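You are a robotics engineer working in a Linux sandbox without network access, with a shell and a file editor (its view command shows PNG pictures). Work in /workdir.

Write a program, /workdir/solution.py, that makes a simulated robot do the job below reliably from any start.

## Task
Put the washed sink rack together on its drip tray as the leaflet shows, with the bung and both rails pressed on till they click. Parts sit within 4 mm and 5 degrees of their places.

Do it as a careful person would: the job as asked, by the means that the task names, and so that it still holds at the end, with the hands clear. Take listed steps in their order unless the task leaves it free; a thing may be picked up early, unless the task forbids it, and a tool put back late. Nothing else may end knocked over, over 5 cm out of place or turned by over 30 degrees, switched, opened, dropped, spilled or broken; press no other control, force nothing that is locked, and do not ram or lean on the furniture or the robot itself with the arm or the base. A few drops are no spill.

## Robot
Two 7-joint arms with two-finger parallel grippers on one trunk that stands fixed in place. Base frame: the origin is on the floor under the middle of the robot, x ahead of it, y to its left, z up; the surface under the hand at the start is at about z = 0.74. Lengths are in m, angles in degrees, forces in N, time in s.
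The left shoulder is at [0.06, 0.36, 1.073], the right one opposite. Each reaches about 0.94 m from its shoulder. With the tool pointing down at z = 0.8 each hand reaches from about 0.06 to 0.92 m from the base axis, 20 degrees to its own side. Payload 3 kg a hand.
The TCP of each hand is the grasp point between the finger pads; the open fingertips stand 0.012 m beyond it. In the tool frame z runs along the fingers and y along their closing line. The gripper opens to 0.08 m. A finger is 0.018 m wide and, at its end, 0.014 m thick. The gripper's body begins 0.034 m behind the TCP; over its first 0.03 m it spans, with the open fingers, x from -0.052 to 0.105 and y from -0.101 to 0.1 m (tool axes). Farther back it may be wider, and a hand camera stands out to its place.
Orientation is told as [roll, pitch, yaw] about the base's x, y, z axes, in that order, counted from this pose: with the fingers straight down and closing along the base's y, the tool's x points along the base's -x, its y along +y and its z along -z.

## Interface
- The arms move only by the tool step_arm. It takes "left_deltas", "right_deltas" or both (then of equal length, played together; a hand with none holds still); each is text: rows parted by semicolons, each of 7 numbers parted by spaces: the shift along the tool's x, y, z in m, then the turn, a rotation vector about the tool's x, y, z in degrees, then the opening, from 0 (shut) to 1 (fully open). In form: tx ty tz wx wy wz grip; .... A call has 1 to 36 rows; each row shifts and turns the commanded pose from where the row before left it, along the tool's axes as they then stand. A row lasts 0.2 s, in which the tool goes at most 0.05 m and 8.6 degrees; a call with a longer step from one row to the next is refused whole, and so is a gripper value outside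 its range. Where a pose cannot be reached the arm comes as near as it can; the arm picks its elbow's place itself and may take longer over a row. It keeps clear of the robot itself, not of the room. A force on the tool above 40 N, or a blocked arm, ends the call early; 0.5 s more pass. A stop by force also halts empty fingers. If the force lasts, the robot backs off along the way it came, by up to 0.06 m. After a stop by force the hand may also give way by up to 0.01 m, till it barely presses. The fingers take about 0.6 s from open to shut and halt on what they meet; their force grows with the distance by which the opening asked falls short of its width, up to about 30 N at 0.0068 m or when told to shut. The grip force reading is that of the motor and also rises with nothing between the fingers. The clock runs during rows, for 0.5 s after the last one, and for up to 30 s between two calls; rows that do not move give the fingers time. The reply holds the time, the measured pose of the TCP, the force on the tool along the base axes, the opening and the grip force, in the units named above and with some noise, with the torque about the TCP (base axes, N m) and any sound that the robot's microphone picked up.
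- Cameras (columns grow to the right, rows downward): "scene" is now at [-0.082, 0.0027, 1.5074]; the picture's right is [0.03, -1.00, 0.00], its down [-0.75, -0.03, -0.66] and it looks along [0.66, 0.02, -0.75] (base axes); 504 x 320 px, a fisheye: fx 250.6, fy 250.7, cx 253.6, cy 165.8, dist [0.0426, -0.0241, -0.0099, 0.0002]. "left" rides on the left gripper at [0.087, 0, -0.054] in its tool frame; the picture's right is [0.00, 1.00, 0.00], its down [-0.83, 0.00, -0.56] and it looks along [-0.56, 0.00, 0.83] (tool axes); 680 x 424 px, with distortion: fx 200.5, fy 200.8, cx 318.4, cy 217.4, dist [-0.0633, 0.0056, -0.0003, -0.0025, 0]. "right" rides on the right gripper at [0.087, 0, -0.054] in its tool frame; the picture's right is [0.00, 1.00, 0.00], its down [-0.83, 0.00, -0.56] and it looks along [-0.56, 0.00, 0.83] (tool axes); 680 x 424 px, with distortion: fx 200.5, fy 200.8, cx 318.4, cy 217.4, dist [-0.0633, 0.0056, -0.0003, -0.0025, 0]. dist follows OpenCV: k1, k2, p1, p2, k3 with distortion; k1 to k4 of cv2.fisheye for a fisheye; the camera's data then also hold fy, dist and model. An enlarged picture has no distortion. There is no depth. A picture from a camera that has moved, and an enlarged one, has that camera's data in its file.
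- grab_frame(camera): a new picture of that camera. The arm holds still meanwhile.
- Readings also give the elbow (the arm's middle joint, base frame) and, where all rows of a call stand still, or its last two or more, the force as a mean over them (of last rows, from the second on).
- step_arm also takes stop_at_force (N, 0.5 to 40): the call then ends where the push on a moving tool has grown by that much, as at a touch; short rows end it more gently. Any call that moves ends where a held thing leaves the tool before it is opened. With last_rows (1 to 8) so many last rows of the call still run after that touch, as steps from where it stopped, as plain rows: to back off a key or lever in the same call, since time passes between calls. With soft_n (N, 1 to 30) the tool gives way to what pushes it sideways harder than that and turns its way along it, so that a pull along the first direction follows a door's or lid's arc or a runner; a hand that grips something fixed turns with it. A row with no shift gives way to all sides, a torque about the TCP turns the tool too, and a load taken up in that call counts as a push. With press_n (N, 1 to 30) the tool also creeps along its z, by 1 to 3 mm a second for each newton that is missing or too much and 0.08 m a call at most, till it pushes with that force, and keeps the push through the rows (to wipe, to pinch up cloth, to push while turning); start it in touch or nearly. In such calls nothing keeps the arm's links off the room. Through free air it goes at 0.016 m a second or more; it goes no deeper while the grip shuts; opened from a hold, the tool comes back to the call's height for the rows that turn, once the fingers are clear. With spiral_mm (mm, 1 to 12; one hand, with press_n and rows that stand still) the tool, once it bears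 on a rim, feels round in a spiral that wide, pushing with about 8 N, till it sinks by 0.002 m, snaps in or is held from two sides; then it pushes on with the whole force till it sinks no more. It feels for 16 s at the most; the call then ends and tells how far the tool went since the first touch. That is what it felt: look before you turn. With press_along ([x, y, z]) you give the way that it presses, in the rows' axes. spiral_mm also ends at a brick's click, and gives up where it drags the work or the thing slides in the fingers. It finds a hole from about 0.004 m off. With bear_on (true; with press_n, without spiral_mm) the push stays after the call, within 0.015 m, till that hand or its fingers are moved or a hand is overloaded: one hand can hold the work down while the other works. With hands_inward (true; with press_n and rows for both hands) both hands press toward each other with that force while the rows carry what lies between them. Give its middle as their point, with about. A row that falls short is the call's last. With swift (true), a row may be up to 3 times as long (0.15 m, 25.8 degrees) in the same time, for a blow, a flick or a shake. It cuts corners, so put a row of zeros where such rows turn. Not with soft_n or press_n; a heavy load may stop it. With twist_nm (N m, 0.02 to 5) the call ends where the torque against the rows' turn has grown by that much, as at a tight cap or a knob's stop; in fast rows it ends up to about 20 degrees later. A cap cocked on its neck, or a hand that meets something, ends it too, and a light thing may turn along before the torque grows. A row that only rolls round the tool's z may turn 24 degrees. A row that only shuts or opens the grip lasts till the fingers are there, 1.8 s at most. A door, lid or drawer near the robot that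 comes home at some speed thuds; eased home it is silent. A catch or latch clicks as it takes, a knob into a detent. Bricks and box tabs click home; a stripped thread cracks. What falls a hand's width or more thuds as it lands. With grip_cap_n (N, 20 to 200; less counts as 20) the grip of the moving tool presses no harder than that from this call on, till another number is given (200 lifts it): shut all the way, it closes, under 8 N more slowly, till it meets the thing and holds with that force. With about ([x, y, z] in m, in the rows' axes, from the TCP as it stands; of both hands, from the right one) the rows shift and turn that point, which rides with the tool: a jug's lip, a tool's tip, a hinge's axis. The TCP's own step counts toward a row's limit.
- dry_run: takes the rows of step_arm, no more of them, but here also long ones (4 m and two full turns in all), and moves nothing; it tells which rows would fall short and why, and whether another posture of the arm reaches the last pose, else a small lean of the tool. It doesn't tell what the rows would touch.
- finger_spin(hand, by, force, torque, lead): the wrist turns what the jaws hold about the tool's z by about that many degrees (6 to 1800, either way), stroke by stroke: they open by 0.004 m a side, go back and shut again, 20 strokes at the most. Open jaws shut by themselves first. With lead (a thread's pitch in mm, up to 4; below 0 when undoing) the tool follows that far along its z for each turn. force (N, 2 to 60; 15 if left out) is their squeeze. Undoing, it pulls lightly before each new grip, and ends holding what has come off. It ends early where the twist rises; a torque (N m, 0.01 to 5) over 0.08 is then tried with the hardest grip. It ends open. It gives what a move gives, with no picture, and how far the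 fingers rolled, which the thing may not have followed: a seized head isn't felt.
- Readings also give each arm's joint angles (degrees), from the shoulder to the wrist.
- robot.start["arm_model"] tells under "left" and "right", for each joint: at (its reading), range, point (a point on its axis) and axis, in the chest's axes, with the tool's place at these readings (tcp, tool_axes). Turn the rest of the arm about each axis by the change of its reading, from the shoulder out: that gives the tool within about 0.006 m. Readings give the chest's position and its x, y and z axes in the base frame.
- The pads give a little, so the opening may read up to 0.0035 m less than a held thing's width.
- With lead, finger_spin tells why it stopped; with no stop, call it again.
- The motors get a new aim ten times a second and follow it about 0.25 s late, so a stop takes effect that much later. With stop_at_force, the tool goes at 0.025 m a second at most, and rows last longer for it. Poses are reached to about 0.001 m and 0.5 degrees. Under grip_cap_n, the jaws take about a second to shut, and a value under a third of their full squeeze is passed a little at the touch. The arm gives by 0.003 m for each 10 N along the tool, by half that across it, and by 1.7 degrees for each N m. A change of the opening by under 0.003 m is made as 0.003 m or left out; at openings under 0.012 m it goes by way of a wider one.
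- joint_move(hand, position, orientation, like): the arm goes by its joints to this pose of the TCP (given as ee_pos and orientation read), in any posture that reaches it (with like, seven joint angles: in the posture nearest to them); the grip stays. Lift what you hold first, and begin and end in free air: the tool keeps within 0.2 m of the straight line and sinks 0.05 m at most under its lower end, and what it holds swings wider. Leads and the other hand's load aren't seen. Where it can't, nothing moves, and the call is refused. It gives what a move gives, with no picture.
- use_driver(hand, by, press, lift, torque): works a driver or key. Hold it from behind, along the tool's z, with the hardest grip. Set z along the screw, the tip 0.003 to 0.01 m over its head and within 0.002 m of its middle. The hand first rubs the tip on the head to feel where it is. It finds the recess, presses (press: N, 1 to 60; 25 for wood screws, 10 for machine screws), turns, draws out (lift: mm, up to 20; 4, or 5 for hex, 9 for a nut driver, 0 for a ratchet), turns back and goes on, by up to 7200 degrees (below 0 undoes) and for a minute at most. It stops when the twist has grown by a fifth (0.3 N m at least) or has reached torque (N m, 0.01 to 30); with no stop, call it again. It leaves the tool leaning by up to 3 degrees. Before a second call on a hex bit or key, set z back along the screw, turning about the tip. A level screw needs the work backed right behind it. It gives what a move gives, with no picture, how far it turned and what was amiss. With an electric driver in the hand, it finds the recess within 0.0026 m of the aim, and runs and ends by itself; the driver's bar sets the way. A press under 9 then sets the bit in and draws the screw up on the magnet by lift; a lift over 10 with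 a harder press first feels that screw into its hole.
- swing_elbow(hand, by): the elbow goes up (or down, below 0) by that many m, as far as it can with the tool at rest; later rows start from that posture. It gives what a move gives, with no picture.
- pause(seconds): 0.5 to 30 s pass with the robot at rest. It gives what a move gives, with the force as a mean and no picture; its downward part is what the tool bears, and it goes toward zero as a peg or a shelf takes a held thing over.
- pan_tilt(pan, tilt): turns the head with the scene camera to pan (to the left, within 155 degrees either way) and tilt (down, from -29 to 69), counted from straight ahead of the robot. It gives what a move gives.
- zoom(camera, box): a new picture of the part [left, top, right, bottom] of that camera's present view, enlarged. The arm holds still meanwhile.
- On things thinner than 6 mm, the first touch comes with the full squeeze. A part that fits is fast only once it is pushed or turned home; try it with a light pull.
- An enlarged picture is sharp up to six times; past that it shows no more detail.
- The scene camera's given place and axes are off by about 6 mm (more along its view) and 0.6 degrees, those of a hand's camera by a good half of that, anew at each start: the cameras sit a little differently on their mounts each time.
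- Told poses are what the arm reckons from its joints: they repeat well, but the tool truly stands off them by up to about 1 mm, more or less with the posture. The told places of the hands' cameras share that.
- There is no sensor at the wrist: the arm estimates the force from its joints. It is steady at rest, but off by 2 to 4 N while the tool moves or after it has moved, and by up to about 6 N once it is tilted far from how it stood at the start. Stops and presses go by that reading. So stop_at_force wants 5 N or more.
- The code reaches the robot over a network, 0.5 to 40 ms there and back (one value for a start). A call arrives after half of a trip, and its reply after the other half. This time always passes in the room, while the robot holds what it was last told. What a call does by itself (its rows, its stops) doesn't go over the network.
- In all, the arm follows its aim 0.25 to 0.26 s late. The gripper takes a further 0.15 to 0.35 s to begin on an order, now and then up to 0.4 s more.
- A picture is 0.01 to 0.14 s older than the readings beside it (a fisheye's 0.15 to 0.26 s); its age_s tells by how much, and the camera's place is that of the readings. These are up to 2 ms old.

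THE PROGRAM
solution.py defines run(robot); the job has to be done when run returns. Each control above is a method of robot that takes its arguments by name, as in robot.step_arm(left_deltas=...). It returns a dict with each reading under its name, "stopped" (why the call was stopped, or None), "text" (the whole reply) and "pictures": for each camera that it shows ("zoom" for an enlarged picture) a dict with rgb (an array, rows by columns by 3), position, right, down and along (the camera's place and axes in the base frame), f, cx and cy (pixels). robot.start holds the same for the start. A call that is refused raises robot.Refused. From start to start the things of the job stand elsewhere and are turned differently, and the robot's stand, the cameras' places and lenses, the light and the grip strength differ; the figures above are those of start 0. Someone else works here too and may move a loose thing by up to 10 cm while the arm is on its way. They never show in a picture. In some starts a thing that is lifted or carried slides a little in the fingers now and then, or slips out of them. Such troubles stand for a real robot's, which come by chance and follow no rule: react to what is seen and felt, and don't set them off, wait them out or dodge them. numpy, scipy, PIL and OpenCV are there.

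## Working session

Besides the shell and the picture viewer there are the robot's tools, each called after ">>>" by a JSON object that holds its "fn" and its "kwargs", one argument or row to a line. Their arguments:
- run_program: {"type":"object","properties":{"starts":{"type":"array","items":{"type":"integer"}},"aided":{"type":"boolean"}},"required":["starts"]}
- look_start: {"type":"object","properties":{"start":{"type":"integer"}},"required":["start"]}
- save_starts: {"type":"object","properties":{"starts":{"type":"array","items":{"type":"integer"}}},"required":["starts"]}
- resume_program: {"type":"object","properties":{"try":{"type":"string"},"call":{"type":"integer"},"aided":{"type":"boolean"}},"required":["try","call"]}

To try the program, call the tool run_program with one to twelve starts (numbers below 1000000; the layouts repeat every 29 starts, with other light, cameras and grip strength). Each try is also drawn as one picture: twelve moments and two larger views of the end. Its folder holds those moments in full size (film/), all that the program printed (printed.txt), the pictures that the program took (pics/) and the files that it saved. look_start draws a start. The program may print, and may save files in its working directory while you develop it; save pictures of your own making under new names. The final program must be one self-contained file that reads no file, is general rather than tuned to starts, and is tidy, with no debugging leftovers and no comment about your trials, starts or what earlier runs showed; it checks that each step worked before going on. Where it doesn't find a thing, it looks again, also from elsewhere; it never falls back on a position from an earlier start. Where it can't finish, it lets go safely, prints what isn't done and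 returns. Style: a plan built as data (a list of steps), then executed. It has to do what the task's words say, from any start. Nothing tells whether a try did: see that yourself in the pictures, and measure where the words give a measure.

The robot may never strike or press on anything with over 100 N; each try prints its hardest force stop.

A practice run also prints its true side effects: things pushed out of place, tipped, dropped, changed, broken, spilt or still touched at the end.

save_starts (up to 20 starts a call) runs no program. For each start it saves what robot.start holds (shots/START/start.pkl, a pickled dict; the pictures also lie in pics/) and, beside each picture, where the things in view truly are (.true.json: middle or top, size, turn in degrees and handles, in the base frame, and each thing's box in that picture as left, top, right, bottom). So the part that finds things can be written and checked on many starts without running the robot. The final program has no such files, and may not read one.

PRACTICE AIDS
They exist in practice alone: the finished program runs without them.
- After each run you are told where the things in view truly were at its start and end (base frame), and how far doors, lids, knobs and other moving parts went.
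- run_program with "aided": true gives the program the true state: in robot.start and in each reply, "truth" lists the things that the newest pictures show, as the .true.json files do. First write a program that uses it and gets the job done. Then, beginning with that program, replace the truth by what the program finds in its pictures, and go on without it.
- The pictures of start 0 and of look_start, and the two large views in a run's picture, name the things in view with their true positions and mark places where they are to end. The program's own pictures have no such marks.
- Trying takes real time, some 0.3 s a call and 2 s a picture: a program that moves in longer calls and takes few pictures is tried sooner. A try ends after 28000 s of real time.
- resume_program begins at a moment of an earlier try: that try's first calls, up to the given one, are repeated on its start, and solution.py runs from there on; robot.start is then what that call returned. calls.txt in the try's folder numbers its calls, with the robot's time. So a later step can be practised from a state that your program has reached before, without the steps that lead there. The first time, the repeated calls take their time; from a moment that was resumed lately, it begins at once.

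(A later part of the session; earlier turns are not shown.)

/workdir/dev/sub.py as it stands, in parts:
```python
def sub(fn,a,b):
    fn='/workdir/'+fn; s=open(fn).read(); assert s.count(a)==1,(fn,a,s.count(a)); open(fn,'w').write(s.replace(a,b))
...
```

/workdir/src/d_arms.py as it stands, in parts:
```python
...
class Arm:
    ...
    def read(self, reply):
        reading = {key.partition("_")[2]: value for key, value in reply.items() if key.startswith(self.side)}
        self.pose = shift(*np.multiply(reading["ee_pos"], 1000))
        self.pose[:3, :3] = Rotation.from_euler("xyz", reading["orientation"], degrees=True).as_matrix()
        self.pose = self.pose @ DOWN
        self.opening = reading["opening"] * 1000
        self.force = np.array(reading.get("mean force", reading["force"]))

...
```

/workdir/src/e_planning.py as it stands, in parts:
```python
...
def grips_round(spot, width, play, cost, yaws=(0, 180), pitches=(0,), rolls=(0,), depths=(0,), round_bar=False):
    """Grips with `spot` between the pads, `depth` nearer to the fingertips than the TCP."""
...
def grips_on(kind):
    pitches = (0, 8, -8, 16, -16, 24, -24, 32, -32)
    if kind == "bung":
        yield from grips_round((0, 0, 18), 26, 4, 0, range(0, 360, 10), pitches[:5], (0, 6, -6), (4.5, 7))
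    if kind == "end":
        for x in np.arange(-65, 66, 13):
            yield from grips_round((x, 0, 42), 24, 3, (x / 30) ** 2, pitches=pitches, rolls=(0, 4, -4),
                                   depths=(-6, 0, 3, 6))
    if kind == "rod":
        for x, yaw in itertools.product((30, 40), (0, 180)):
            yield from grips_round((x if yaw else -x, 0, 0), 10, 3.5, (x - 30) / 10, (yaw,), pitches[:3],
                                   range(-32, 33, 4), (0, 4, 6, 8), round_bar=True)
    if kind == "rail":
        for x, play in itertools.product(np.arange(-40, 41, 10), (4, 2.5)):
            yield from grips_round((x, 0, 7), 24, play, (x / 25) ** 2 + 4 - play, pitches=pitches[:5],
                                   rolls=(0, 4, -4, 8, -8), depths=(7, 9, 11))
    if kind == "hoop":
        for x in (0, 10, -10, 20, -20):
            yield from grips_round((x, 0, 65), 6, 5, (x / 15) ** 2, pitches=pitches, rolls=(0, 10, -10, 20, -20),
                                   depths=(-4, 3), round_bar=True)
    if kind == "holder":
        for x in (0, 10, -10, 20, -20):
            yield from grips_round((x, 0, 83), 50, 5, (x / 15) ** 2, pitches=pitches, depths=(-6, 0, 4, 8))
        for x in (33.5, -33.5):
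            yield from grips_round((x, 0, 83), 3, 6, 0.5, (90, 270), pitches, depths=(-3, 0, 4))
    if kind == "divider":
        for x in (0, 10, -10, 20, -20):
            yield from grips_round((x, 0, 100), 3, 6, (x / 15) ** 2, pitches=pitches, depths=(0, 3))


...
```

```bash
cd /workdir && cat src/g_job.py
```

```text
# ------------------------------------------------------------------------------ job

@dataclass
class Step:
    """Put a part of this kind at `place` on the thing named `base`.

    The part goes in by `depth`, and a light push brings it within `slack` of its place.
    """
    name: str
    kind: str
    base: str
    place: np.ndarray
    depth: float
    slack: float = 3.0
    clicks: bool = False


PLAN = [
    Step("bung", "bung", "tray", shift(*DRAIN, 7), 8.7, slack=10, clicks=True),
    Step("right end", "end", "tray", shift(*RIGHT_POCKET, TRAY_FLOOR), 11.6),
    Step("left end", "end", "tray", shift(*LEFT_POCKET, TRAY_FLOOR) @ HALF_TURN, 11.6),
    *[Step(f"rod {i + 1}", "rod", "left end", shift((i - 3) * NOTCH_PITCH, 115, 44) @ spin(Z, 90), 11)
      for i in range(7)],
    Step("left rail", "rail", "left end", shift(z=END_HEIGHT), 10, slack=4, clicks=True),
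    Step("right rail", "rail", "right end", shift(z=END_HEIGHT), 10, slack=4, clicks=True),
    Step("left hoop", "hoop", "left rail", shift(), RAIL_HEIGHT),
    Step("right hoop", "hoop", "right rail", shift(), RAIL_HEIGHT),
    Step("holder", "holder", "tray", shift(*HOLDER_POCKET, TRAY_FLOOR), 11.6),
    Step("divider", "divider", "holder", shift(z=3.3), 86.5),
]

# A hoop changes hands in the right rail, which both arms reach.
HOOP_RELAY = Step("hoop relay", "hoop", "right rail", shift(), RAIL_HEIGHT)

# The turns of a part that leave it looking the same.
ALIKE = {"bung": [spin(Z, turn) for turn in range(0, 360, 10)], "end": [np.eye(4)],
         "rod": [spin(Z, turn) @ spin(X, roll) for turn in (0, 180) for roll in range(-72, 73, 8)],
         **dict.fromkeys(("rail", "hoop", "holder", "divider"), [np.eye(4), HALF_TURN])}

# How far beside its seat a part is held while both are looked at, so that it doesn't hide the seat.
ASIDE = {"end": 30, "rail": 30, "hoop": 12}

MOVABLE = ("holder", "divider", "end", "bung", "rail")
AWKWARD, HOPELESS = 5.5, 25.0
TRIES = 5


@dataclass
class Choice:
    """A way to take a part to a seat, and what speaks against it."""
    cost: float
    grip: Grip
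    seat: np.ndarray
    arm: Arm
    part: Thing


class Job(Workplace):
    """Takes the parts and puts them in."""

    begun = None

    def seats(self, step):
        return [self.placed[step.base].pose @ step.place @ turn for turn in ALIKE[step.kind]]

    def choose(self, parts, seats, things=None):
        best = Choice(HOPELESS, None, None, None, parts[0])
        for part in parts:
            for arm in sorted(self.arms.values(), key=lambda arm: norm(arm.shoulder - part.middle)):
                cost, grip, seat = best_grip(arm, part, seats, things or self.things, best.cost)
                best = Choice(cost, grip, seat, arm, part) if grip else best
        return best

    def candidates(self, step):
        """The loose parts that the step may use; once it has had one in hand, it keeps to that."""
        parts = self.loose(step.kind) or [self.add(self.find(step.kind, self.things))]
        if not parts[0]:
            raise Trouble(f"no {step.kind} is to be seen")
        if self.begun in parts:
            return [self.begun]
        return [min(parts, key=lambda rod: rod.middle[0])] if step.kind == "rod" else parts

    # ---- taking and setting down

    def take(self, choice):
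        """Lifts the chosen part; gives False if the choice has to be made anew."""
        arm, part, grip = choice.arm, choice.part, choice.grip
        note("take", part.kind, arm.side, round(choice.cost, 1), grip.coming[:3, 3], arm.posture(part.pose @ grip.coming)[3:], arm.posture(choice.seat @ grip.holding)[3:])  #dev
        if not self.nothing_moved(self.look_from(arm, arm.over(part.middle, arm.posture(part.pose @ grip.coming)[3]))):
            return False
        arm.grip = min(grip.width + 2 * grip.play + 20, 80)
        self.travel(arm, shift(z=50) @ part.pose @ grip.coming)
        if not self.nothing_moved(arm.look()):
            return False
        picture = arm.look(part.corners)
        found = near_or_far_fit([part], [picture], np.array([1.5, 1.5, 0.5, 0, 0, 1]), self.things)
        note("before take", untwist(inv(part.pose) @ found.move @ part.pose), found.support, found.count)  #dev
        pose = found.move @ part.pose
        show(picture, self.without(part) + [Thing(part.kind, pose)])  #dev
        if found.support < 0.42:
            self.find_again(part)
            return False
        part.pose = shift(z=part.pose[2, 3] - pose[2, 3]) @ pose
        target, arm.grip = part.pose @ grip.coming, grip.width + 2 * grip.play
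        arm.go(target @ shift(z=-25))
        if arm.feel(target, 12, 5) and norm((arm.pose - target)[:3, 3]) > 3:
            raise Trouble(f"the hand met something on its way to the {part.kind}")
        arm.set_grip(0)
        note("gripped", arm.opening, untwist(inv(target) @ arm.pose), arm.force)  #dev
        hold = twist(untwist(inv(arm.pose) @ target) * (1, 0, 1, 0, 1, 0)) @ inv(grip.holding)
        self.load, self.confirmed = Load(arm, part, grip, hold, part.pose), []
        self.check_grip()
        arm.go(shift(z=20) @ arm.aim, pace=6)
        self.check_grip()
        return True

    def check_grip(self):
        if not self.holding():
            raise Trouble(f"the {self.load.part.kind} is not in the fingers")

    def holding(self):
        return max(self.load.grip.width - 3.5, 1.2) < self.load.arm.opening < self.load.grip.width + 2.5

    def let_go(self):
        load, self.load = self.load, None
        load.part.pose = load.pose
        load.arm.follow([shift(z=max((load.arm.pose - load.arm.aim)[2, 3], 0)) @ load.arm.aim] * 2)
        load.arm.set_grip(load.grip.width + 4.5)
        load.arm.go(load.arm.aim @ shift(z=-25), pace=8)

    def sight_load(self, seat):
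        """Locates the part in the fingers, in a picture that also shows the seat."""
        load = self.load
        self.check_grip()
        load.part.pose = load.pose
        surroundings = seat[:3, 3] + 40 * np.array([X, -X, Y, -Y])
        picture = load.arm.look(np.r_[load.part.corners, moved(seat, load.part.shape.corners), surroundings])
        found = near_or_far_fit([load.part], [picture], np.array([1.5, 0.4, 1.5, 0.8, 1.5, 0.4]),
                                self.things, picture.tool, wider=(3, 1, 5, 3, 3, 1))
        note("in hand", untwist(inv(picture.tool) @ found.move @ picture.tool), found.support, found.count)  #dev
        if found.support < 0.42:
            show(picture, self.things)  #dev
            raise Trouble(f"the {load.part.kind} does not lie in the fingers as it should")
        load.part.pose = found.move @ load.part.pose
        load.hold = inv(picture.tool) @ load.part.pose
        return picture

    def set_down(self, pose, look=True):
        """Stands the load on the table or wherever else `pose` is."""
        load = self.load
        self.travel(load.arm, shift(z=SAG + 15) @ load.tool_for(pose))
        if look:
            show(self.sight_load(pose), self.things)  #dev
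            self.sight_load(pose)  #final
        load.arm.go(shift(z=SAG + 12) @ load.tool_for(pose), pace=8)
        load.arm.trim(0.5)
        self.sink(pose, 2, 2.5)
        self.let_go()
        load.part.pose = pose

    def sink(self, pose, slack, pace):
        """Lowers the load toward the pose with a light push; tells whether it came within `slack` of it."""
        load = self.load
        for force in (8, 11):
            load.arm.feel(shift(z=-2) @ load.tool_for(pose), force, pace)
            note("down", (load.pose - pose)[:3, 3], load.arm.force)  #dev
            self.check_grip()
            if load.height_over(pose) < slack:
                return True
        return False

    def free_places(self, part):
        """The nearest places on the table that leave the hand room all round."""
        axes = [np.arange(low + 70, high - 69, 30) for low, high in WORKTOP]
        spots = np.stack(np.meshgrid(*axes), -1).reshape(-1, 2)
        taken = np.concatenate([thing.cloud[::3, :2] for thing in self.things])
        radius = norm(part.shape.high[:2])
        spots = [spot for spot in spots if norm(taken - spot, axis=1).min() > radius + 75]
        spots.sort(key=lambda spot: norm(spot - part.pose[:2, 3]))
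        return [shift(*spot - part.pose[:2, 3]) @ part.pose for spot in spots[:12:2]]

    def make_room(self, parts, seats, cost):
        """Sets aside the neighbour that is most in the way of a grip; tells whether there was one."""
        near = [thing for thing in self.loose(*MOVABLE) if thing not in parts
                and any(norm(part.cloud - thing.middle, axis=1).min() < 130 for part in parts)]
        near.sort(key=lambda thing: -thing.shape.high[2])
        costs = {thing: self.choose(parts, seats, self.without(thing)).cost for thing in near}
        for thing in sorted(near, key=costs.get):
            if costs[thing] < cost - 2 or cost == HOPELESS:
                choice = self.choose([thing], self.free_places(thing))
                note("make room", thing.kind, cost, costs[thing], choice.cost)  #dev
                if choice.cost < cost:
                    if self.take(choice):
                        self.set_down(choice.seat)
                    return True
        return False

    def fetch(self, step):
        """Takes a part for the step, making room and changing hands if need be; gives its seat."""
        for _ in range(2 * TRIES):
            parts, seats = self.candidates(step), self.seats(step)
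            choice, relay = self.choose(parts, seats), False
            if choice.cost > AWKWARD:
                unhindered = self.without(*self.loose(*MOVABLE))
                stages = self.stages(step.kind)
                relay = self.choose(parts, stages, unhindered).cost + 2 < self.choose(parts, seats, unhindered).cost
                relay &= all(norm(part.middle - stage[:3, 3]) > 60 for part in parts for stage in stages)
                if relay:
                    seats, choice = stages, self.choose(parts, stages)
            if choice.cost > AWKWARD and self.make_room(parts, seats, choice.cost):
                continue
            if choice.cost == HOPELESS:
                self.find_again(choice.part)
                raise Trouble(f"no hand can get at the {step.kind}")
            if self.take(choice):
                self.begun = choice.part
                if not relay:
                    return choice.seat
                if step.kind == "hoop":
                    self.put_in(HOOP_RELAY, choice.seat)
                else:
                    self.set_down(choice.seat)
        raise Trouble(f"the {step.kind} does not stay where it is seen")

    def stages(self, kind):
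        """Places that both arms reach, where a part can change hands."""
        if kind == "hoop":
            return self.seats(HOOP_RELAY) if "right hoop" not in self.placed else []
        floor = [self.placed["tray"].pose @ shift(0, y, TRAY_FLOOR) @ STANCES.get(kind, np.eye(4)) for y in (-35, -20)]
        return [place @ turn for place in floor for turn in (np.eye(4), HALF_TURN)] if "rod 1" not in self.placed else []

    # ---- putting in

    def line_up(self, step, place, side):
        """Holds the load near its seat, on that side if there is room, and locates both; gives the seat."""
        load, base = self.load, self.placed[step.base]
        seat = base.pose @ place
        hovers = [shift(0, way * ASIDE.get(step.kind, 0), step.depth + SAG + 6) @ load.tool_for(seat)
                  for way in (side, -side, 0)]
        self.travel(load.arm, max(hovers, key=lambda tool: min(
            load.arm.reach_to_spare(tool), self.room_at(tool, load.grip.width), 4)))
        picture = self.sight_load(seat)
        self.follow_rack(picture, seat[:3, 3])
        bases = [thing for thing in self.placed.values() if thing.kind == base.kind]
        found = fit(bases, [picture], np.array([0.5, 0.5, 0.4, 0, 0, 0.15]), self.things, upright_at(seat))
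        note("base", moved(found.move, seat[:3, 3]) - seat[:3, 3], heading(found.move), found.support, found.count)  #dev
        show(picture, self.things)  #dev
        return (found.move if found.support > 0.45 else np.eye(4)) @ base.pose @ place

    def lower(self, step, seat):
        """Lowers the load into its seat, feeling round if it sticks; tells whether it went in."""
        load, arm = self.load, self.load.arm
        arm.go(shift(z=step.depth + SAG + 6) @ load.tool_for(seat), pace=8)
        if not arm.feel(shift(z=step.depth + 3) @ load.tool_for(seat), 10, 4):
            arm.trim(0.45)
        if self.sink(seat, step.slack, 1.5 if step.depth < 20 else 3):
            return True
        sag = load.height_over(seat) - step.depth
        if sag > 2:
            note("SAGGED", sag)  #dev
            load.hold = inv(arm.pose) @ shift(z=-min(sag, SAG)) @ load.pose
            return False
        show(self.sight_load(seat), self.things)  #dev
        self.sight_load(seat)  #final
        if load.height_over(seat) > step.slack:
            note("SPIRAL")  #dev
            arm.feel_round()
            arm.feel(shift(z=min(-load.height_over(seat) - 2, 0)) @ arm.aim, 8, 2)
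            note("down", (load.pose - seat)[:3, 3], load.arm.force)  #dev
            self.check_grip()
        return load.height_over(seat) < step.slack

    @staticmethod
    def press(arm, force):
        arm.follow([shift(z=-i) @ arm.aim for i in range(1, 30)], stop_at_force=force)

    def press_with_fingertips(self, arm, part, force):
        top = moved(part.pose, part.shape.high[2] * Z)
        self.travel(arm, tool_pose(top + 30 * Z, arm.posture(arm.aim)[3]))
        arm.set_grip(0)
        arm.feel(shift(z=-30) @ arm.aim, 8, 3)
        self.press(arm, force)
        arm.go(shift(z=30) @ arm.aim, pace=8)
        arm.set_grip(40)

    def put_in(self, step, seat):
        """Puts the load in, clicks it home if it has a catch, lets go and sees that it sits."""
        load, base = self.load, self.placed[step.base]
        arm, place, clicks = load.arm, inv(base.pose) @ seat, load.arm.clicks
        for attempt in range(TRIES):
            seat = self.line_up(step, place, -arm.sign * (-1) ** attempt)
            if self.lower(step, seat):
                if step.clicks and arm.clicks == clicks:
                    if attempt and step.slack > step.depth:
                        arm.feel_round()
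                    self.press(arm, 28)
                    note("pressed", (load.pose - seat)[:3, 3], arm.clicks - clicks)  #dev
                if not step.clicks or arm.clicks > clicks or attempt > 0:
                    break
            note("RETRY")  #dev
            arm.go(shift(z=max(step.depth + 12 - load.height_over(seat), 5)) @ arm.aim, pace=6)
        else:
            raise Trouble(f"the {step.name} does not go in")
        self.let_go()
        for force in (28, 35):
            if step.clicks and arm.clicks == clicks:
                note("FINGERTIPS")  #dev
                self.press_with_fingertips(arm, load.part, force)
        seated = self.sits(arm, load.part, base, place)
        if step.clicks and arm.clicks > clicks:
            load.part.pose = base.pose @ place
        elif step.clicks or not seated:
            self.dropped.append(load.part)
            raise Trouble(f"the {step.name} does not {'click' if seated else 'sit in its place'}")

    def sits(self, arm, part, base, place):
        """Looks whether the part is in its place; if not, notes where it is."""
        part.pose = base.pose @ place
        picture = arm.look(np.r_[part.corners, part.middle + 40 * np.array([X, -X, Y, -Y])])
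        self.follow_rack(picture, part.middle)
        part.pose = base.pose @ place
        found = fit([part], [picture], 0.7 * FREE, self.things, shift(*part.middle))
        if found.support < 0.55:
            found = near_or_far_fit([part], [picture], 1.5 * FREE, self.things, shift(*part.middle))
        off = untwist(shift(*-part.middle) @ found.move @ shift(*part.middle))
        note("after", off, found.support, found.count)  #dev
        show(picture, self.things)  #dev
        if found.support < 0.42 or norm(off[:3]) > 3.5 or norm(off[3:]) > 4.5:
            part.pose = found.move @ part.pose
            return False
        return True

    # ---- steps

    def free_hand(self):
        """After a mishap: puts back what is held, or looks for what was lost."""
        arm, load = self.active, self.load
        if load and self.holding():
            self.set_down(load.origin, look=False)
            return
        self.load = None
        if load:
            arm.set_grip(load.grip.width + 4)
        arm.go(arm.aim @ shift(z=-30), pace=8)
        if load:
            load.part.pose = shift(z=load.origin[2, 3] - load.pose[2, 3]) @ load.pose
            self.dropped.append(load.part)
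            self.begun = load.part
            self.find_again(load.part)

    def do(self, step):
        for attempt in range(TRIES):
            try:
                if attempt:
                    self.free_hand()
                seat = self.fetch(step)
                part = self.load.part
                self.put_in(step, seat)
                self.placed[step.name] = part
                return
            except Trouble as trouble:
                print(f"{step.name}: {trouble}")
        raise Trouble(f"the {step.name} failed {TRIES} times")

    def withdraw(self):
        """Leaves both hands empty and clear of the work."""
        if self.load:
            self.free_hand()
        for arm in self.arms.values():
            self.park(arm)


def run(robot):
    job = Job(robot)
    try:
        job.survey()
        for step in PLAN:
            job.do(step)
    except (Trouble, robot.Refused) as trouble:
        print(f"Stopping: {trouble}")
    try:
        job.withdraw()
    except (Trouble, robot.Refused) as trouble:
        print(f"The hands are not clear: {trouble}")
    undone = [step.name for step in PLAN if step.name not in job.placed]
    print("Not done: " + ", ".join(undone) if undone else "The rack is together.")
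```

```bash
cd /workdir && cat dev/build.py dev/off.py dev/t_end.py dev/sumry.py dev/t_plan.py dev/sub.py dev/x_jam.py; ls dev runs; nproc
```

```text
import sys,glob,base64,zlib,re
# usage: build.py final | build.py LAST [state.pkl] [extra.py]
def source(dev):
    out=[]
    for l in ''.join(open(f).read() for f in sorted(glob.glob('/workdir/src/*.py'))).split('\n'):
        if l.endswith('#dev') and not dev or l.endswith('#final') and dev: continue
        out.append(re.sub(r'  #(dev|final)$','',l))
    return '\n'.join(out)
if __name__=='__main__':
    a=sys.argv[1:]; parts=[source(a[0]!='final')]
    if a[0]!='final':
        st=[x for x in a if x.endswith('.pkl')]
        parts+=[open('/workdir/dev/hooks.py').read(),'LAST = %d\nSTATE = %r\n'%(int(a[0]),base64.b64encode(zlib.compress(open(st[0],'rb').read())).decode() if st else '')]
        parts+=[open(x).read() for x in a if x.endswith('.py')]
    open('/workdir/solution.py','w').write(''.join(parts))
import sys,glob,json,time,pickle
sys.path.insert(0,"/workdir/dev"); from build import source; exec(source(True))
np.set_printoptions(precision=2,suppress=True,linewidth=170)
def truth(s):
    T={}
    for c in ('scene','right','left'):
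        for t in json.load(open(f'/workdir/shots/{s}/pics/000_{c}.true.json'))['things']: T[(t['name'],tuple(t['centre']))]=t
    K={'rack end':'end','rack rod':'rod','plate hoop':'hoop','chopstick holder':'holder','cross divider':'divider','drain bung':'bung','clamp rail':'rail'}
    return [Thing(K[t['name']],shift(t['centre'][0]*1000,t['centre'][1]*1000,{'rack rod':759,'plate hoop':744}.get(t['name'],740))@spin(Z,t['yaw']+90*(-1 if t['name']=='rack rod' else 1))) for t in T.values()]
def survey_data(run):
    s=int(run.split('start')[1])
    class R: start=pickle.load(open(f'/workdir/shots/{s}/start.pkl','rb'))
    arms={h:Arm(R,h) for h in('left','right')}; pics={h:[] for h in arms}
    for (h,p0,p1),fn in zip(pickle.load(open(f'/workdir/runs/{run}/log.pkl','rb')),sorted(glob.glob(f'/workdir/runs/{run}/pics/*zoom.png'))):
        j=json.load(open(fn[:-4]+'.json')); j['rgb']=cv2.imread(fn)[:,:,::-1]; arms[h].pose=p0; pics[h].append(Picture(j,arms[h]))
    return s,arms,pics
def overlay(pic,things,scale=1):
    im=np.clip(pic.rgb,0,255).astype(np.uint8)[:,:,::-1].copy()
    if scale!=1: im=cv2.resize(im,None,fx=scale,fy=scale,interpolation=cv2.INTER_CUBIC)
    for t in things:
        P,_,_=model_edges(t,pic,things)
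        for u,v in (pic.pixels(P)+.5)*scale-.5: cv2.circle(im,(int(u*8),int(v*8)),5,(0,255,0),-1,cv2.LINE_AA,3)
    return cv2.rotate(im,cv2.ROTATE_180)
def sheet(fn,ims,cols):
    H,W=ims[0].shape[:2]; M=np.zeros((-(-len(ims)//cols)*H,cols*W,3),np.uint8)
    for k,i in enumerate(ims): M[k//cols*H:k//cols*H+i.shape[0],k%cols*W:k%cols*W+i.shape[1]]=i[:H,:W]
    cv2.imwrite(fn,M)
def note(*a): print(*a)
def show(*a): pass
_calls=[0]
class _A: pass
def pic_name(run,n):
    ps=sorted(int(f[-7:-4]) for f in glob.glob(f'/workdir/runs/{run}/p_*.pkl')); zs=sorted(glob.glob(f'/workdir/runs/{run}/pics/*_zoom.png'))
    return zs[-len(ps):][ps.index(n)][:-4]
def load_pic(run,n,arm=None):
    d=pickle.load(open(f'/workdir/runs/{run}/p_{n:03d}.pkl','rb')); fn=pic_name(run,n)
    if arm is None: arm=_A(); vars(arm).update(d)
    else: arm.pose,arm.opening=d['pose'],d['opening']
    j=json.load(open(fn+'.json')); j['rgb']=cv2.imread(fn+'.png')[:,:,::-1]; return Picture(j,arm)
def load_things(run,n,tag=''): return [Thing(k,p) for k,p in pickle.load(open(f'/workdir/runs/{run}/t_{n:03d}{tag}.pkl','rb'))]
def survey_of(run):
    if run.startswith('012'): return survey_data(run)
    s=int(run.split('start')[1]); ns=sorted(int(f[-7:-4]) for f in glob.glob(f'/workdir/runs/{run}/p_*.pkl'))[:10]
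    arms={}; pics={'right':[],'left':[]}
    for n in ns:
        d=pickle.load(open(f'/workdir/runs/{run}/p_{n:03d}.pkl','rb')); h=d['side']
        if h not in arms: arms[h]=_A(); vars(arms[h]).update(d); arms[h].mount=d['told_mount']; arms[h].zoom=1.0
        pics[h].append(load_pic(run,n,arms[h]))
    return s,arms,pics
exec(open('/workdir/dev/off.py').read())
import re
def rod_end(rod,picture,reach=25):
    eye=moved(inv(rod.pose),picture.camera[:3,3]); way=np.sign(eye[0])
    angles=np.arctan2(eye[2],eye[1])+np.radians(np.linspace(-45,45,9))
    steps=np.arange(-reach,reach,0.2)
    pts=np.stack(np.broadcast_arrays(way*(ROD_HALF+steps)[:,None],ROD_RADIUS*np.cos(angles),ROD_RADIUS*np.sin(angles)),-1)
    px=picture.pixels(moved(rod.pose,pts))
    col=cv2.remap(picture.rgb,px.astype(np.float32),None,cv2.INTER_CUBIC,borderMode=cv2.BORDER_REPLICATE)
    slope=norm(col[4:]-col[:-4],axis=2).mean(1)
    return steps[2:-2],slope,col,way,px
rows=[]
for run in sys.argv[1:]:
    cur=''
    for l in open(f'/workdir/runs/{run}/notes.txt'):
        if ' == ' in l: cur=l.split('==')[1].strip()
        if cur.startswith('rod') and re.match(r'\d+ (in hand|before take|after)',l):
            n=int(l.split()[0]); pic=load_pic(run,n); T=load_things(run,n)
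            tool=pic.tool[:3,3]
            rods=[t for t in T if t.kind=='rod']
            def d(t):
                p=moved(inv(t.pose),tool-(50*Z if 'before' in l else 0)+(25*pic.tool[:3,2] if 'after' in l else 0)); return np.hypot(p[1],p[2])
            rod=min(rods,key=d); rows.append((run,n,l.split()[1],rod_end(rod,pic)))
pickle.dump(rows,open('/tmp/ends.pkl','wb'))
import sys,re,numpy as np
for r in sys.argv[1:]:
    print(r); cur=''; L=open(r+'/notes.txt').read().split('\n'); prev=''
    for l in L:
        if ' == ' in l: cur=l.split('==')[1].strip()
        m=re.search(r'in hand \[(.*)\] (.*)',l)
        if m:
            v=[float(x) for x in m[1].split()]
            if max(map(abs,v))>1.6 or float(m[2].split()[0])<0.6: print('  ',cur,'|',l.strip())
        m=re.search(r'after \[(.*)\] (.*)',l)
        if m:
            v=[float(x) for x in m[1].split()]
            if max(map(abs,v))>2 or float(m[2].split()[0])<0.55: print('  ',cur,'|',l.strip())
        m=re.search(r'before take \[(.*)\] (.*)',l)
        if m:
            v=[float(x) for x in m[1].split()]
            if max(map(abs,v))>2.5 or float(m[2].split()[0])<0.55: print('  ',cur,'|',l.strip())
        if re.search('LOST|!!|SPIRAL|RETRY|SAGGED|FINGERTIPS|make room|STOPPED',l) and 'it sank' not in l: print('  ',cur,'|',l.strip()[:130], ('<- '+prev.strip()[:40]) if 'SPIRAL' in l else '')
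        if ' down ' in l: prev=l
# dry planning on true layouts: parts are teleported
exec(open('/workdir/dev/off.py').read())
class R: start=pickle.load(open(f'/workdir/shots/0/start.pkl','rb'))
def layout(s):
    T=truth(s); tray=Thing('tray',shift(775,100,TABLE)); of=lambda k:[t for t in T if t.kind==k]
    rods=sorted(of('rod'),key=lambda t:t.pose[0,3]); hoops=of('hoop')
    T+=[tray,Thing('leaflet',shift(985,60,TABLE)@spin(Y,25))]
    if len(rods)==7: T.append(Thing('rest',shift(z=-19)@rods[3].pose@spin(Z,-90)))
    if len(hoops)==2: p=hoops[0].pose.copy(); p[:3,3]=(hoops[0].pose[:3,3]+hoops[1].pose[:3,3])/2-4*Z; T.append(Thing('block',p))
    return T,tray,rods,of
class Dry(Job):
    def take(s,c):
        a,g,t=c.arm,c.grip,c.part; o=s.without(t); pk=t.pose@g.coming; pl=c.seat@g.holding
        if c.cost>THR: print('  ',t.kind,a.side,'cost %.1f'%c.cost,'at',g.coming[:3,3].round(),'pick',a.posture(pk)[3:].round(),'reach %.0f room %.1f'%(a.reach_to_spare(pk),hand_room(pk,g.width+2*g.play,o,t)),'| place',a.posture(pl)[3:].round(),'reach %.0f room %.1f'%(a.reach_to_spare(pl),hand_room(pl,g.width+3,o,Thing(t.kind,c.seat))))
        s.load=Load(a,t,g,inv(g.holding),t.pose); s.route.append(t.kind[:2]+a.side[0].upper()); return True
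    def set_down(s,p): s.load.part.pose=p; s.load=None; s.route.append('>%d,%d'%tuple(p[:2,3]))
    def put_in(s,step,p): s.load.part.pose=p; s.load=None
    def free_hand(s): raise SystemError
    def find(s,*a): return None
    def find_again(s,*a): return None
if __name__=='__main__':
  THR=float(sys.argv[1])
  for s in map(int,sys.argv[2:]):
    T,tray,rods,of=layout(s); j=Dry(R); j.things=T; j.placed={'tray':tray}; j.route=[]; t0=time.time()
    for st in PLAN:
        if st.base not in j.placed: continue
        try: j.do(st)
        except SystemError: pass
    print('start',s,len(T),' '.join(x for x in j.route if x!='roL'),round(time.time()-t0))
def sub(fn,a,b):
    fn='/workdir/'+fn; s=open(fn).read(); assert s.count(a)==1,(fn,a,s.count(a)); open(fn,'w').write(s.replace(a,b))
def cut(fn,a,b,new):
    fn='/workdir/'+fn; s=open(fn).read(); i=s.index(a); j=s.index(b,i) if b else len(s); open(fn,'w').write(s[:i]+new+s[j:])
exec_base = None
def run(robot):
    robot=_Spy(robot); job=_load(robot,pickle.loads(zlib.decompress(base64.b64decode(STATE))))
    arm=job.arms['right']; block=job.loose('block')[0]; hoops=job.loose('hoop')
    hoop=min(hoops,key=lambda h:h.pose[1,3]); slot=inv(block.pose)@hoop.pose; out=np.sign(slot[1,3])
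    print('slot',slot[:3,3])
    yaw=0 if abs((heading(hoop.pose)+20+180)%360-180)<90 else 180
    job.look_from(arm,arm.over(hoop.middle,-20))
    for roll,depth,dy,dyaw in [(10,-4,0,0),(-10,-4,0,0),(0,-4,0,0),(10,3,0,0),(0,-4,1.5,0),(0,-4,3,0),(0,-4,-1.5,0),(0,-4,-3,0),(0,-4,0,1.5),(0,-4,0,-1.5),(10,-4,-1.5,0),(-10,-4,-1.5,0),(0,-4,4.5,0),(0,-4,-4.5,0)]:
        g=next(grips_round((0,0,65),6,5,0,(yaw,),(0,),(roll,),(depth,),True))
        arm.grip=36; hoop.pose=block.pose@slot
        arm.go(shift(z=50)@hoop.pose@g.coming)
        pic=arm.look(np.r_[block.corners,hoop.corners])
        f=near_or_far_fit([block],[pic],np.array([2,2,.4,0,0,1.5]),job.things); f.move[2,3]=0; job.move([block]+hoops,f.move)
        fh=fit([hoop],[pic],np.array([.3,.3,.3,2,.1,.1]),job.things)
        lean=untwist(inv(hoop.pose)@fh.move@hoop.pose)
        t=hoop.pose@shift(0,out*dy,0)@spin(Z,dyaw)@g.coming; arm.grip=16
        arm.go(t@shift(z=-25)); arm.feel(t,12,5); arm.trim(.45); arm.set_grip(0); op=arm.opening
        a0=arm.aim
        arm.go(shift(z=20)@arm.aim,pace=6)
        pic=arm.look(np.r_[block.corners,hoop.corners])
        others=job.without(hoop)+[Thing('hoop',shift(z=20)@hoop.pose)]
        f1=fit([block],[pic],np.array([1,1,.4,0,0,.5]),others)
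        f2=fit([block],[pic],np.array([3,3,6,5,2,2]),others)
        f3=fit([others[-1]],[pic],np.array([1,.4,1,3,1,.4]),others,shift(z=85)@hoop.pose)
        show(pic,others)
        print(roll,depth,dy,dyaw,'lean',lean[3],'open',round(op,1),'before %.2f after %.2f free %.2f'%(f.support,f1.support,f2.support),untwist(inv(block.pose)@f2.move@block.pose),'hoop roll',untwist(inv(hoop.pose)@f3.move@hoop.pose)[3].round(1),arm.force)
        arm.go(shift(z=13)@a0,pace=4)
        if arm.feel(shift(z=-1)@a0,8,2) and (arm.pose-a0)[2,3]>3:
            arm.feel_round(); print('spiral',(arm.pose-a0)[:3,3])
        arm.set_grip(14); arm.go(arm.aim@shift(z=-25),pace=8)
dev:
base.py
build.py
cam.py
fit0.pkl
fit0.py
fit1.pkl
fit1.py
geo.py
hooks.py
mont.py
off.py
ortho.py
raw.py
stat.py
sub.py
summ.py
sumry.py
t_cal.py
t_det.py
t_end.py
t_lines.py
t_plan.py
t_see.py
t_top.py
x_jam.py
x_survey.py
xbase.py

runs:
002_start1
003_start0
004_start0
005_start0
006_start8
007_start8
008_start8
009_start8
010_start3
011_start3
012_start1
012_start10
012_start13
012_start2
012_start4
012_start8
013_start10
014_start10
015_start10
016_start10
017_start10
018_start0
018_start8
019_start0
020_start0
020_start1
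020_start2
020_start3
021_start3
021_start4
021_start5
021_start6
022_start3
022_start4
022_start5
022_start6
022_start7
022_start9
023_start5
2
```

```bash
cd /workdir && cat > /tmp/e1.py <<'EOF'
exec(open('/workdir/dev/sub.py').read())
sub('src/e_planning.py','''            yield from grips_round((x, 0, 65), 6, 5, (x / 15) ** 2, pitches=pitches, rolls=(0, 10, -10, 20, -20),
                                   depths=(-4, 3), round_bar=True)''','''            yield from grips_round((x, 0, 65), 6, 5, (x / 15) ** 2, pitches=pitches, depths=(-4, 0, 3, 6))''')
EOF
python3 /tmp/e1.py; (python3 -u dev/t_plan.py 5.5 0 1 2 3 4 5 6 7 8 9 > /tmp/pa.txt 2>&1 &) ; python3 -u dev/t_plan.py 5.5 10 11 12 13 14 15 16 17 18 19 > /tmp/pb.txt 2>&1; sleep 20; cat /tmp/pa.txt /tmp/pb.txt
```

```text
make room holder 5.527159099150051 2.22351405609563 0.03265811731400089
start 0 20 buR enR hoR >560,-370 enR >775,80 enL raL raL hoR hoL hoR hoR diR 30
start 1 20 buR enR enR >775,80 enL raL raL hoR hoL hoR hoR diR 18
start 2 20 buR enR enR >775,65 enL raL raL hoR hoL hoR hoR diR 21
make room holder 6.282758494728985 3.4519813967843724 0.04526534846816831
start 3 20 buR enR enR >775,80 enL raL raL hoR hoL hoR >710,-460 hoR hoR diR 21
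start 4 20 buR enR enR >775,80 enL raL raL hoR hoL hoR hoR diR 15
start 5 20 buR enR enR >775,80 enL raL raL hoR hoL hoR hoR diR 18
start 6 20 buR enR enR >775,80 enL raL raL hoR hoL hoR hoR diR 19
start 7 20 buR enR enR >775,65 enL raL raL hoR hoL hoR hoR diR 26
make room holder 25.0 0.584241961351055 0.21480617757333387
start 8 20 hoR >560,-490 buR enR enR >775,80 enL raL raL hoR hoL hoR hoR diR 25
start 9 20 buR enR enR >775,65 enL raL raL hoR hoL hoR hoR diR 21
start 10 20 buL enR enR >775,80 enL raL raL hoR hoL hoR hoR diR 19
start 11 20 buR enR enR >775,80 enL raL raL hoR hoL hoR hoR diR 18
make room holder 6.0838160364373834 2.7703751647539168 0.020372716603195916
   rail left cost 6.8 at [-10.   1.  18.] pick [-90.  -0.  -4.   0.] reach 130 room 1.3 | place [-180.    0.    0.   -0.] reach 20 room 7.5
start 12 20 buL hoR >680,-430 enR enR >775,80 enL raL raL hoR hoL hoR hoR diR 54
make room holder 5.57478547985126 2.7361457174172292 0.020400723167336723
start 13 20 buR enR hoR >740,-460 enL raL raL hoR hoL hoR hoR diR 23
make room holder 8.725130080646048 2.2593336162194024 0.020673003834668996
start 14 20 buR enR hoR >680,-460 enR >775,80 enL raL raL hoR hoL hoR hoR diR 28
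start 15 20 buR enR enR >775,80 enL raL raL hoR hoL hoR hoR diR 20
start 16 20 buR enR enR >775,80 enL raL raL hoR hoL hoR hoR diR 18
start 17 20 buR enR enR >775,80 enL raL raL hoR hoL hoR hoR diR 28
start 18 20 buR enR enR >775,80 enL raL raL hoR hoL hoR hoR diR 23
start 19 20 buL enR enR >775,80 enL raL raL hoR hoL hoR hoR diR 20
```

```bash
cd /workdir && cat dev/hooks.py; ls shots; cat runs/023_start5/printed.txt
```

```text
# ======================= development hooks =======================
import pickle, base64, time, zlib, builtins, traceback
np.set_printoptions(precision=1, suppress=True, linewidth=200)
_calls = [0]; _shown = [0]
def note(*a):
    with open('notes.txt', 'a') as o: builtins.print(_calls[0], *[round(float(x), 2) if isinstance(x, (float, np.floating)) else x for x in a], file=o)
def print(*a):
    note('!!', *a); builtins.print(_calls[0], *a, flush=True)
def show(pic, things, tag=''):
    im = np.clip(pic.rgb, 0, 255).astype(np.uint8)[:, :, ::-1].copy()
    for t in things:
        P, _, _ = model_edges(t, pic, things)
        for u, v in pic.pixels(P): cv2.circle(im, (int(u * 8), int(v * 8)), 5, (0, 255, 0), -1, cv2.LINE_AA, 3)
    cv2.imwrite('o_%03d%s.jpg' % (_calls[0], tag), cv2.rotate(im, cv2.ROTATE_180))
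    pickle.dump([(t.kind, t.pose) for t in things], open('t_%03d%s.pkl' % (_calls[0], tag), 'wb'))
_look = Arm.look
def _spy_look(a, *x, **k):
    pic = _look(a, *x, **k)
    pickle.dump(dict(pose=a.pose, opening=a.opening, mount=a.mount, told_mount=a.told_mount, zoom=a.zoom, table_colour=a.table_colour, side=a.side), open('p_%03d.pkl' % _calls[0], 'wb'))
    return pic
Arm.look = _spy_look
class _Spy:
    def __init__(s, r): s._r = r; s.start = r.start; s.Refused = r.Refused
    def __getattr__(s, n):
        f = getattr(s._r, n)
        def g(**k):
            _calls[0] += 1
            r = f(**k)
            with open('replies.txt', 'a') as o: o.write('%d %s %s\n   %s\n' % (_calls[0], n, {a: (b if len(str(b)) < 60 else '%d rows' % len(str(b).split(';'))) for a, b in k.items()}, r['text'].replace('\n', ' ')))
            for h in re.findall('heard:.*', r['text']): note('  ', h)
            if r.get('stopped') and 'stop_at_force' not in k: note('STOPPED', r['stopped'][:200])
            return r
        return g
def _dump(job, i):
    st = dict(i=i, calls=_calls[0], things=[(t.kind, t.pose) for t in job.things], placed={n: job.things.index(t) for n, t in job.placed.items()},
              active=job.active and job.active.side, arms={s: {k: v for k, v in vars(a).items() if k not in ('robot', 'lens')} for s, a in job.arms.items()},
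              lens={s: {k: v for k, v in a.lens.items() if k != 'rgb'} for s, a in job.arms.items()},
              extra=dict(dropped=[], confirmed=[]))
    pickle.dump(st, open('state_%02d_call%d.pkl' % (i, _calls[0]), 'wb'))
def _load(robot, st):
    job = Job.__new__(Job); job.robot = robot; job.arms = {}; job.load = None
    for s, d in st['arms'].items():
        a = Arm.__new__(Arm); vars(a).update(d); a.robot = robot; a.lens = st['lens'][s]; job.arms[s] = a
    job.things = [Thing(k, p) for k, p in st['things']]; job.placed = {n: job.things[i] for n, i in st['placed'].items()}
    job.active = job.arms.get(st['active']); vars(job).update(st['extra']); _calls[0] = st['calls']
    return job
def run(robot):
    robot = _Spy(robot); t0 = time.time()
    try:
        if STATE:
            st = pickle.loads(zlib.decompress(base64.b64decode(STATE))); job = _load(robot, st); first = st['i']
        else:
            job = Job(robot); job.survey(); first = 0
        for i in range(first, LAST):
            _dump(job, i); note('==', PLAN[i].name); job.do(PLAN[i])
        _dump(job, LAST)
        if LAST == len(PLAN): job.withdraw()
    except Exception:
        print(traceback.format_exc()[-700:])
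    print('real', round(time.time() - t0), 'placed', len(job.placed) - 1)
0
1
10
11
12
13
14
15
16
17
18
19
2
3
4
5
6
7
8
9
315 slot [ 0. 20.  4.]
329 10 -4 0 0 lean -0.11376933146611147 open 5.5 before 0.92 after 0.39 free 0.83 [-2.7 -4.2 11.8 -0.4 -0.8 -0.5] hoop roll -5.2 [-0.3  0.5 -3.1]
342 -10 -4 0 0 lean -3.356029732705767 open 5.5 before 0.78 after 0.39 free 0.83 [-0.2  6.8  0.8 -0.4  0.   0.3] hoop roll 7.0 [-0.5 -0.2 -3.8]
345 spiral [0.8 3.5 3.5]
355 0 -4 0 0 lean -3.145113441547356 open 5.3 before 0.71 after 0.78 free 0.89 [ 0.3  0.1  0.8 -0.2  0.1 -0.2] hoop roll -0.1 [-0.7  0.5 -2.7]
368 10 3 0 0 lean 0.14091226379973265 open 5.1 before 0.92 after 0.27 free 0.66 [-5.5 -4.8 -0.   0.4 -1.9 -0.1] hoop roll -6.0 [ 0.1  0.5 -3.5]
379 0 -4 1.5 0 lean -3.522322380903899 open 5.3 before 0.89 after 0.78 free 0.89 [ 0.  -0.1  0.7 -0.   0.2  0.1] hoop roll -0.6 [ 0.1 -0.5 -1.7]
392 0 -4 3 0 lean -0.07223412819425093 open 5.5 before 0.85 after 0.79 free 0.84 [ 0.1  0.4  0.5 -0.3 -0.  -0.1] hoop roll 1.1 [-0.2 -0.4 -2.7]
405 0 -4 -1.5 0 lean 0.04206843500007909 open 5.3 before 0.92 after 0.82 free 0.89 [ 0.   0.   0.8 -0.1 -0.1  0.1] hoop roll 0.5 [ 0.6  0.6 -2.9]
418 0 -4 -3 0 lean 0.25785531340290024 open 5.3 before 0.86 after 0.79 free 0.86 [-0.  -0.9  0.8 -0.2  0.  -0.3] hoop roll -1.0 [ 0.7  0.  -1.9]
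431 0 -4 0 1.5 lean 0.21099365077075655 open 5.3 before 0.90 after 0.74 free 0.88 [ 0.4  0.1  0.9  0.1 -0.1  1. ] hoop roll 0.6 [-0.   0.1 -2.9]
443 0 -4 0 -1.5 lean 0.05573591741504441 open 5.3 before 0.87 after 0.63 free 0.87 [-0.7 -0.4  0.9 -0.  -0.2 -1.5] hoop roll -1.1 [ 0.   1.1 -1.5]
455 10 -4 -1.5 0 lean -0.02283022545700136 open 5.5 before 0.89 after 0.29 free 0.77 [-3.4 -6.5  6.7 -0.1 -1.1 -0.4] hoop roll -6.7 [ 0.1  0.8 -2.4]
468 -10 -4 -1.5 0 lean -3.6986286447438554 open 0.0 before 0.86 after 0.79 free 0.88 [ 0.1 -0.4  0.6 -0.3  0.1  0.4] hoop roll 0.8 [-0.6  1.5 -2.4]
481 0 -4 4.5 0 lean -3.804289680902489 open 5.5 before 0.83 after 0.83 free 0.91 [ 0.2  0.5  0.7 -0.2  0.1 -0.1] hoop roll 1.1 [-0.4 -0.2 -2.8]
494 0 -4 -4.5 0 lean -0.0032996533057152973 open 5.5 before 0.93 after 0.85 free 0.94 [-0.4 -0.4  0.8  0.1  0.2  0.1] hoop roll 4.1 [ 0.3  0.6 -1.6]
497 spiral [-4.5  2.4 -2.6]
```

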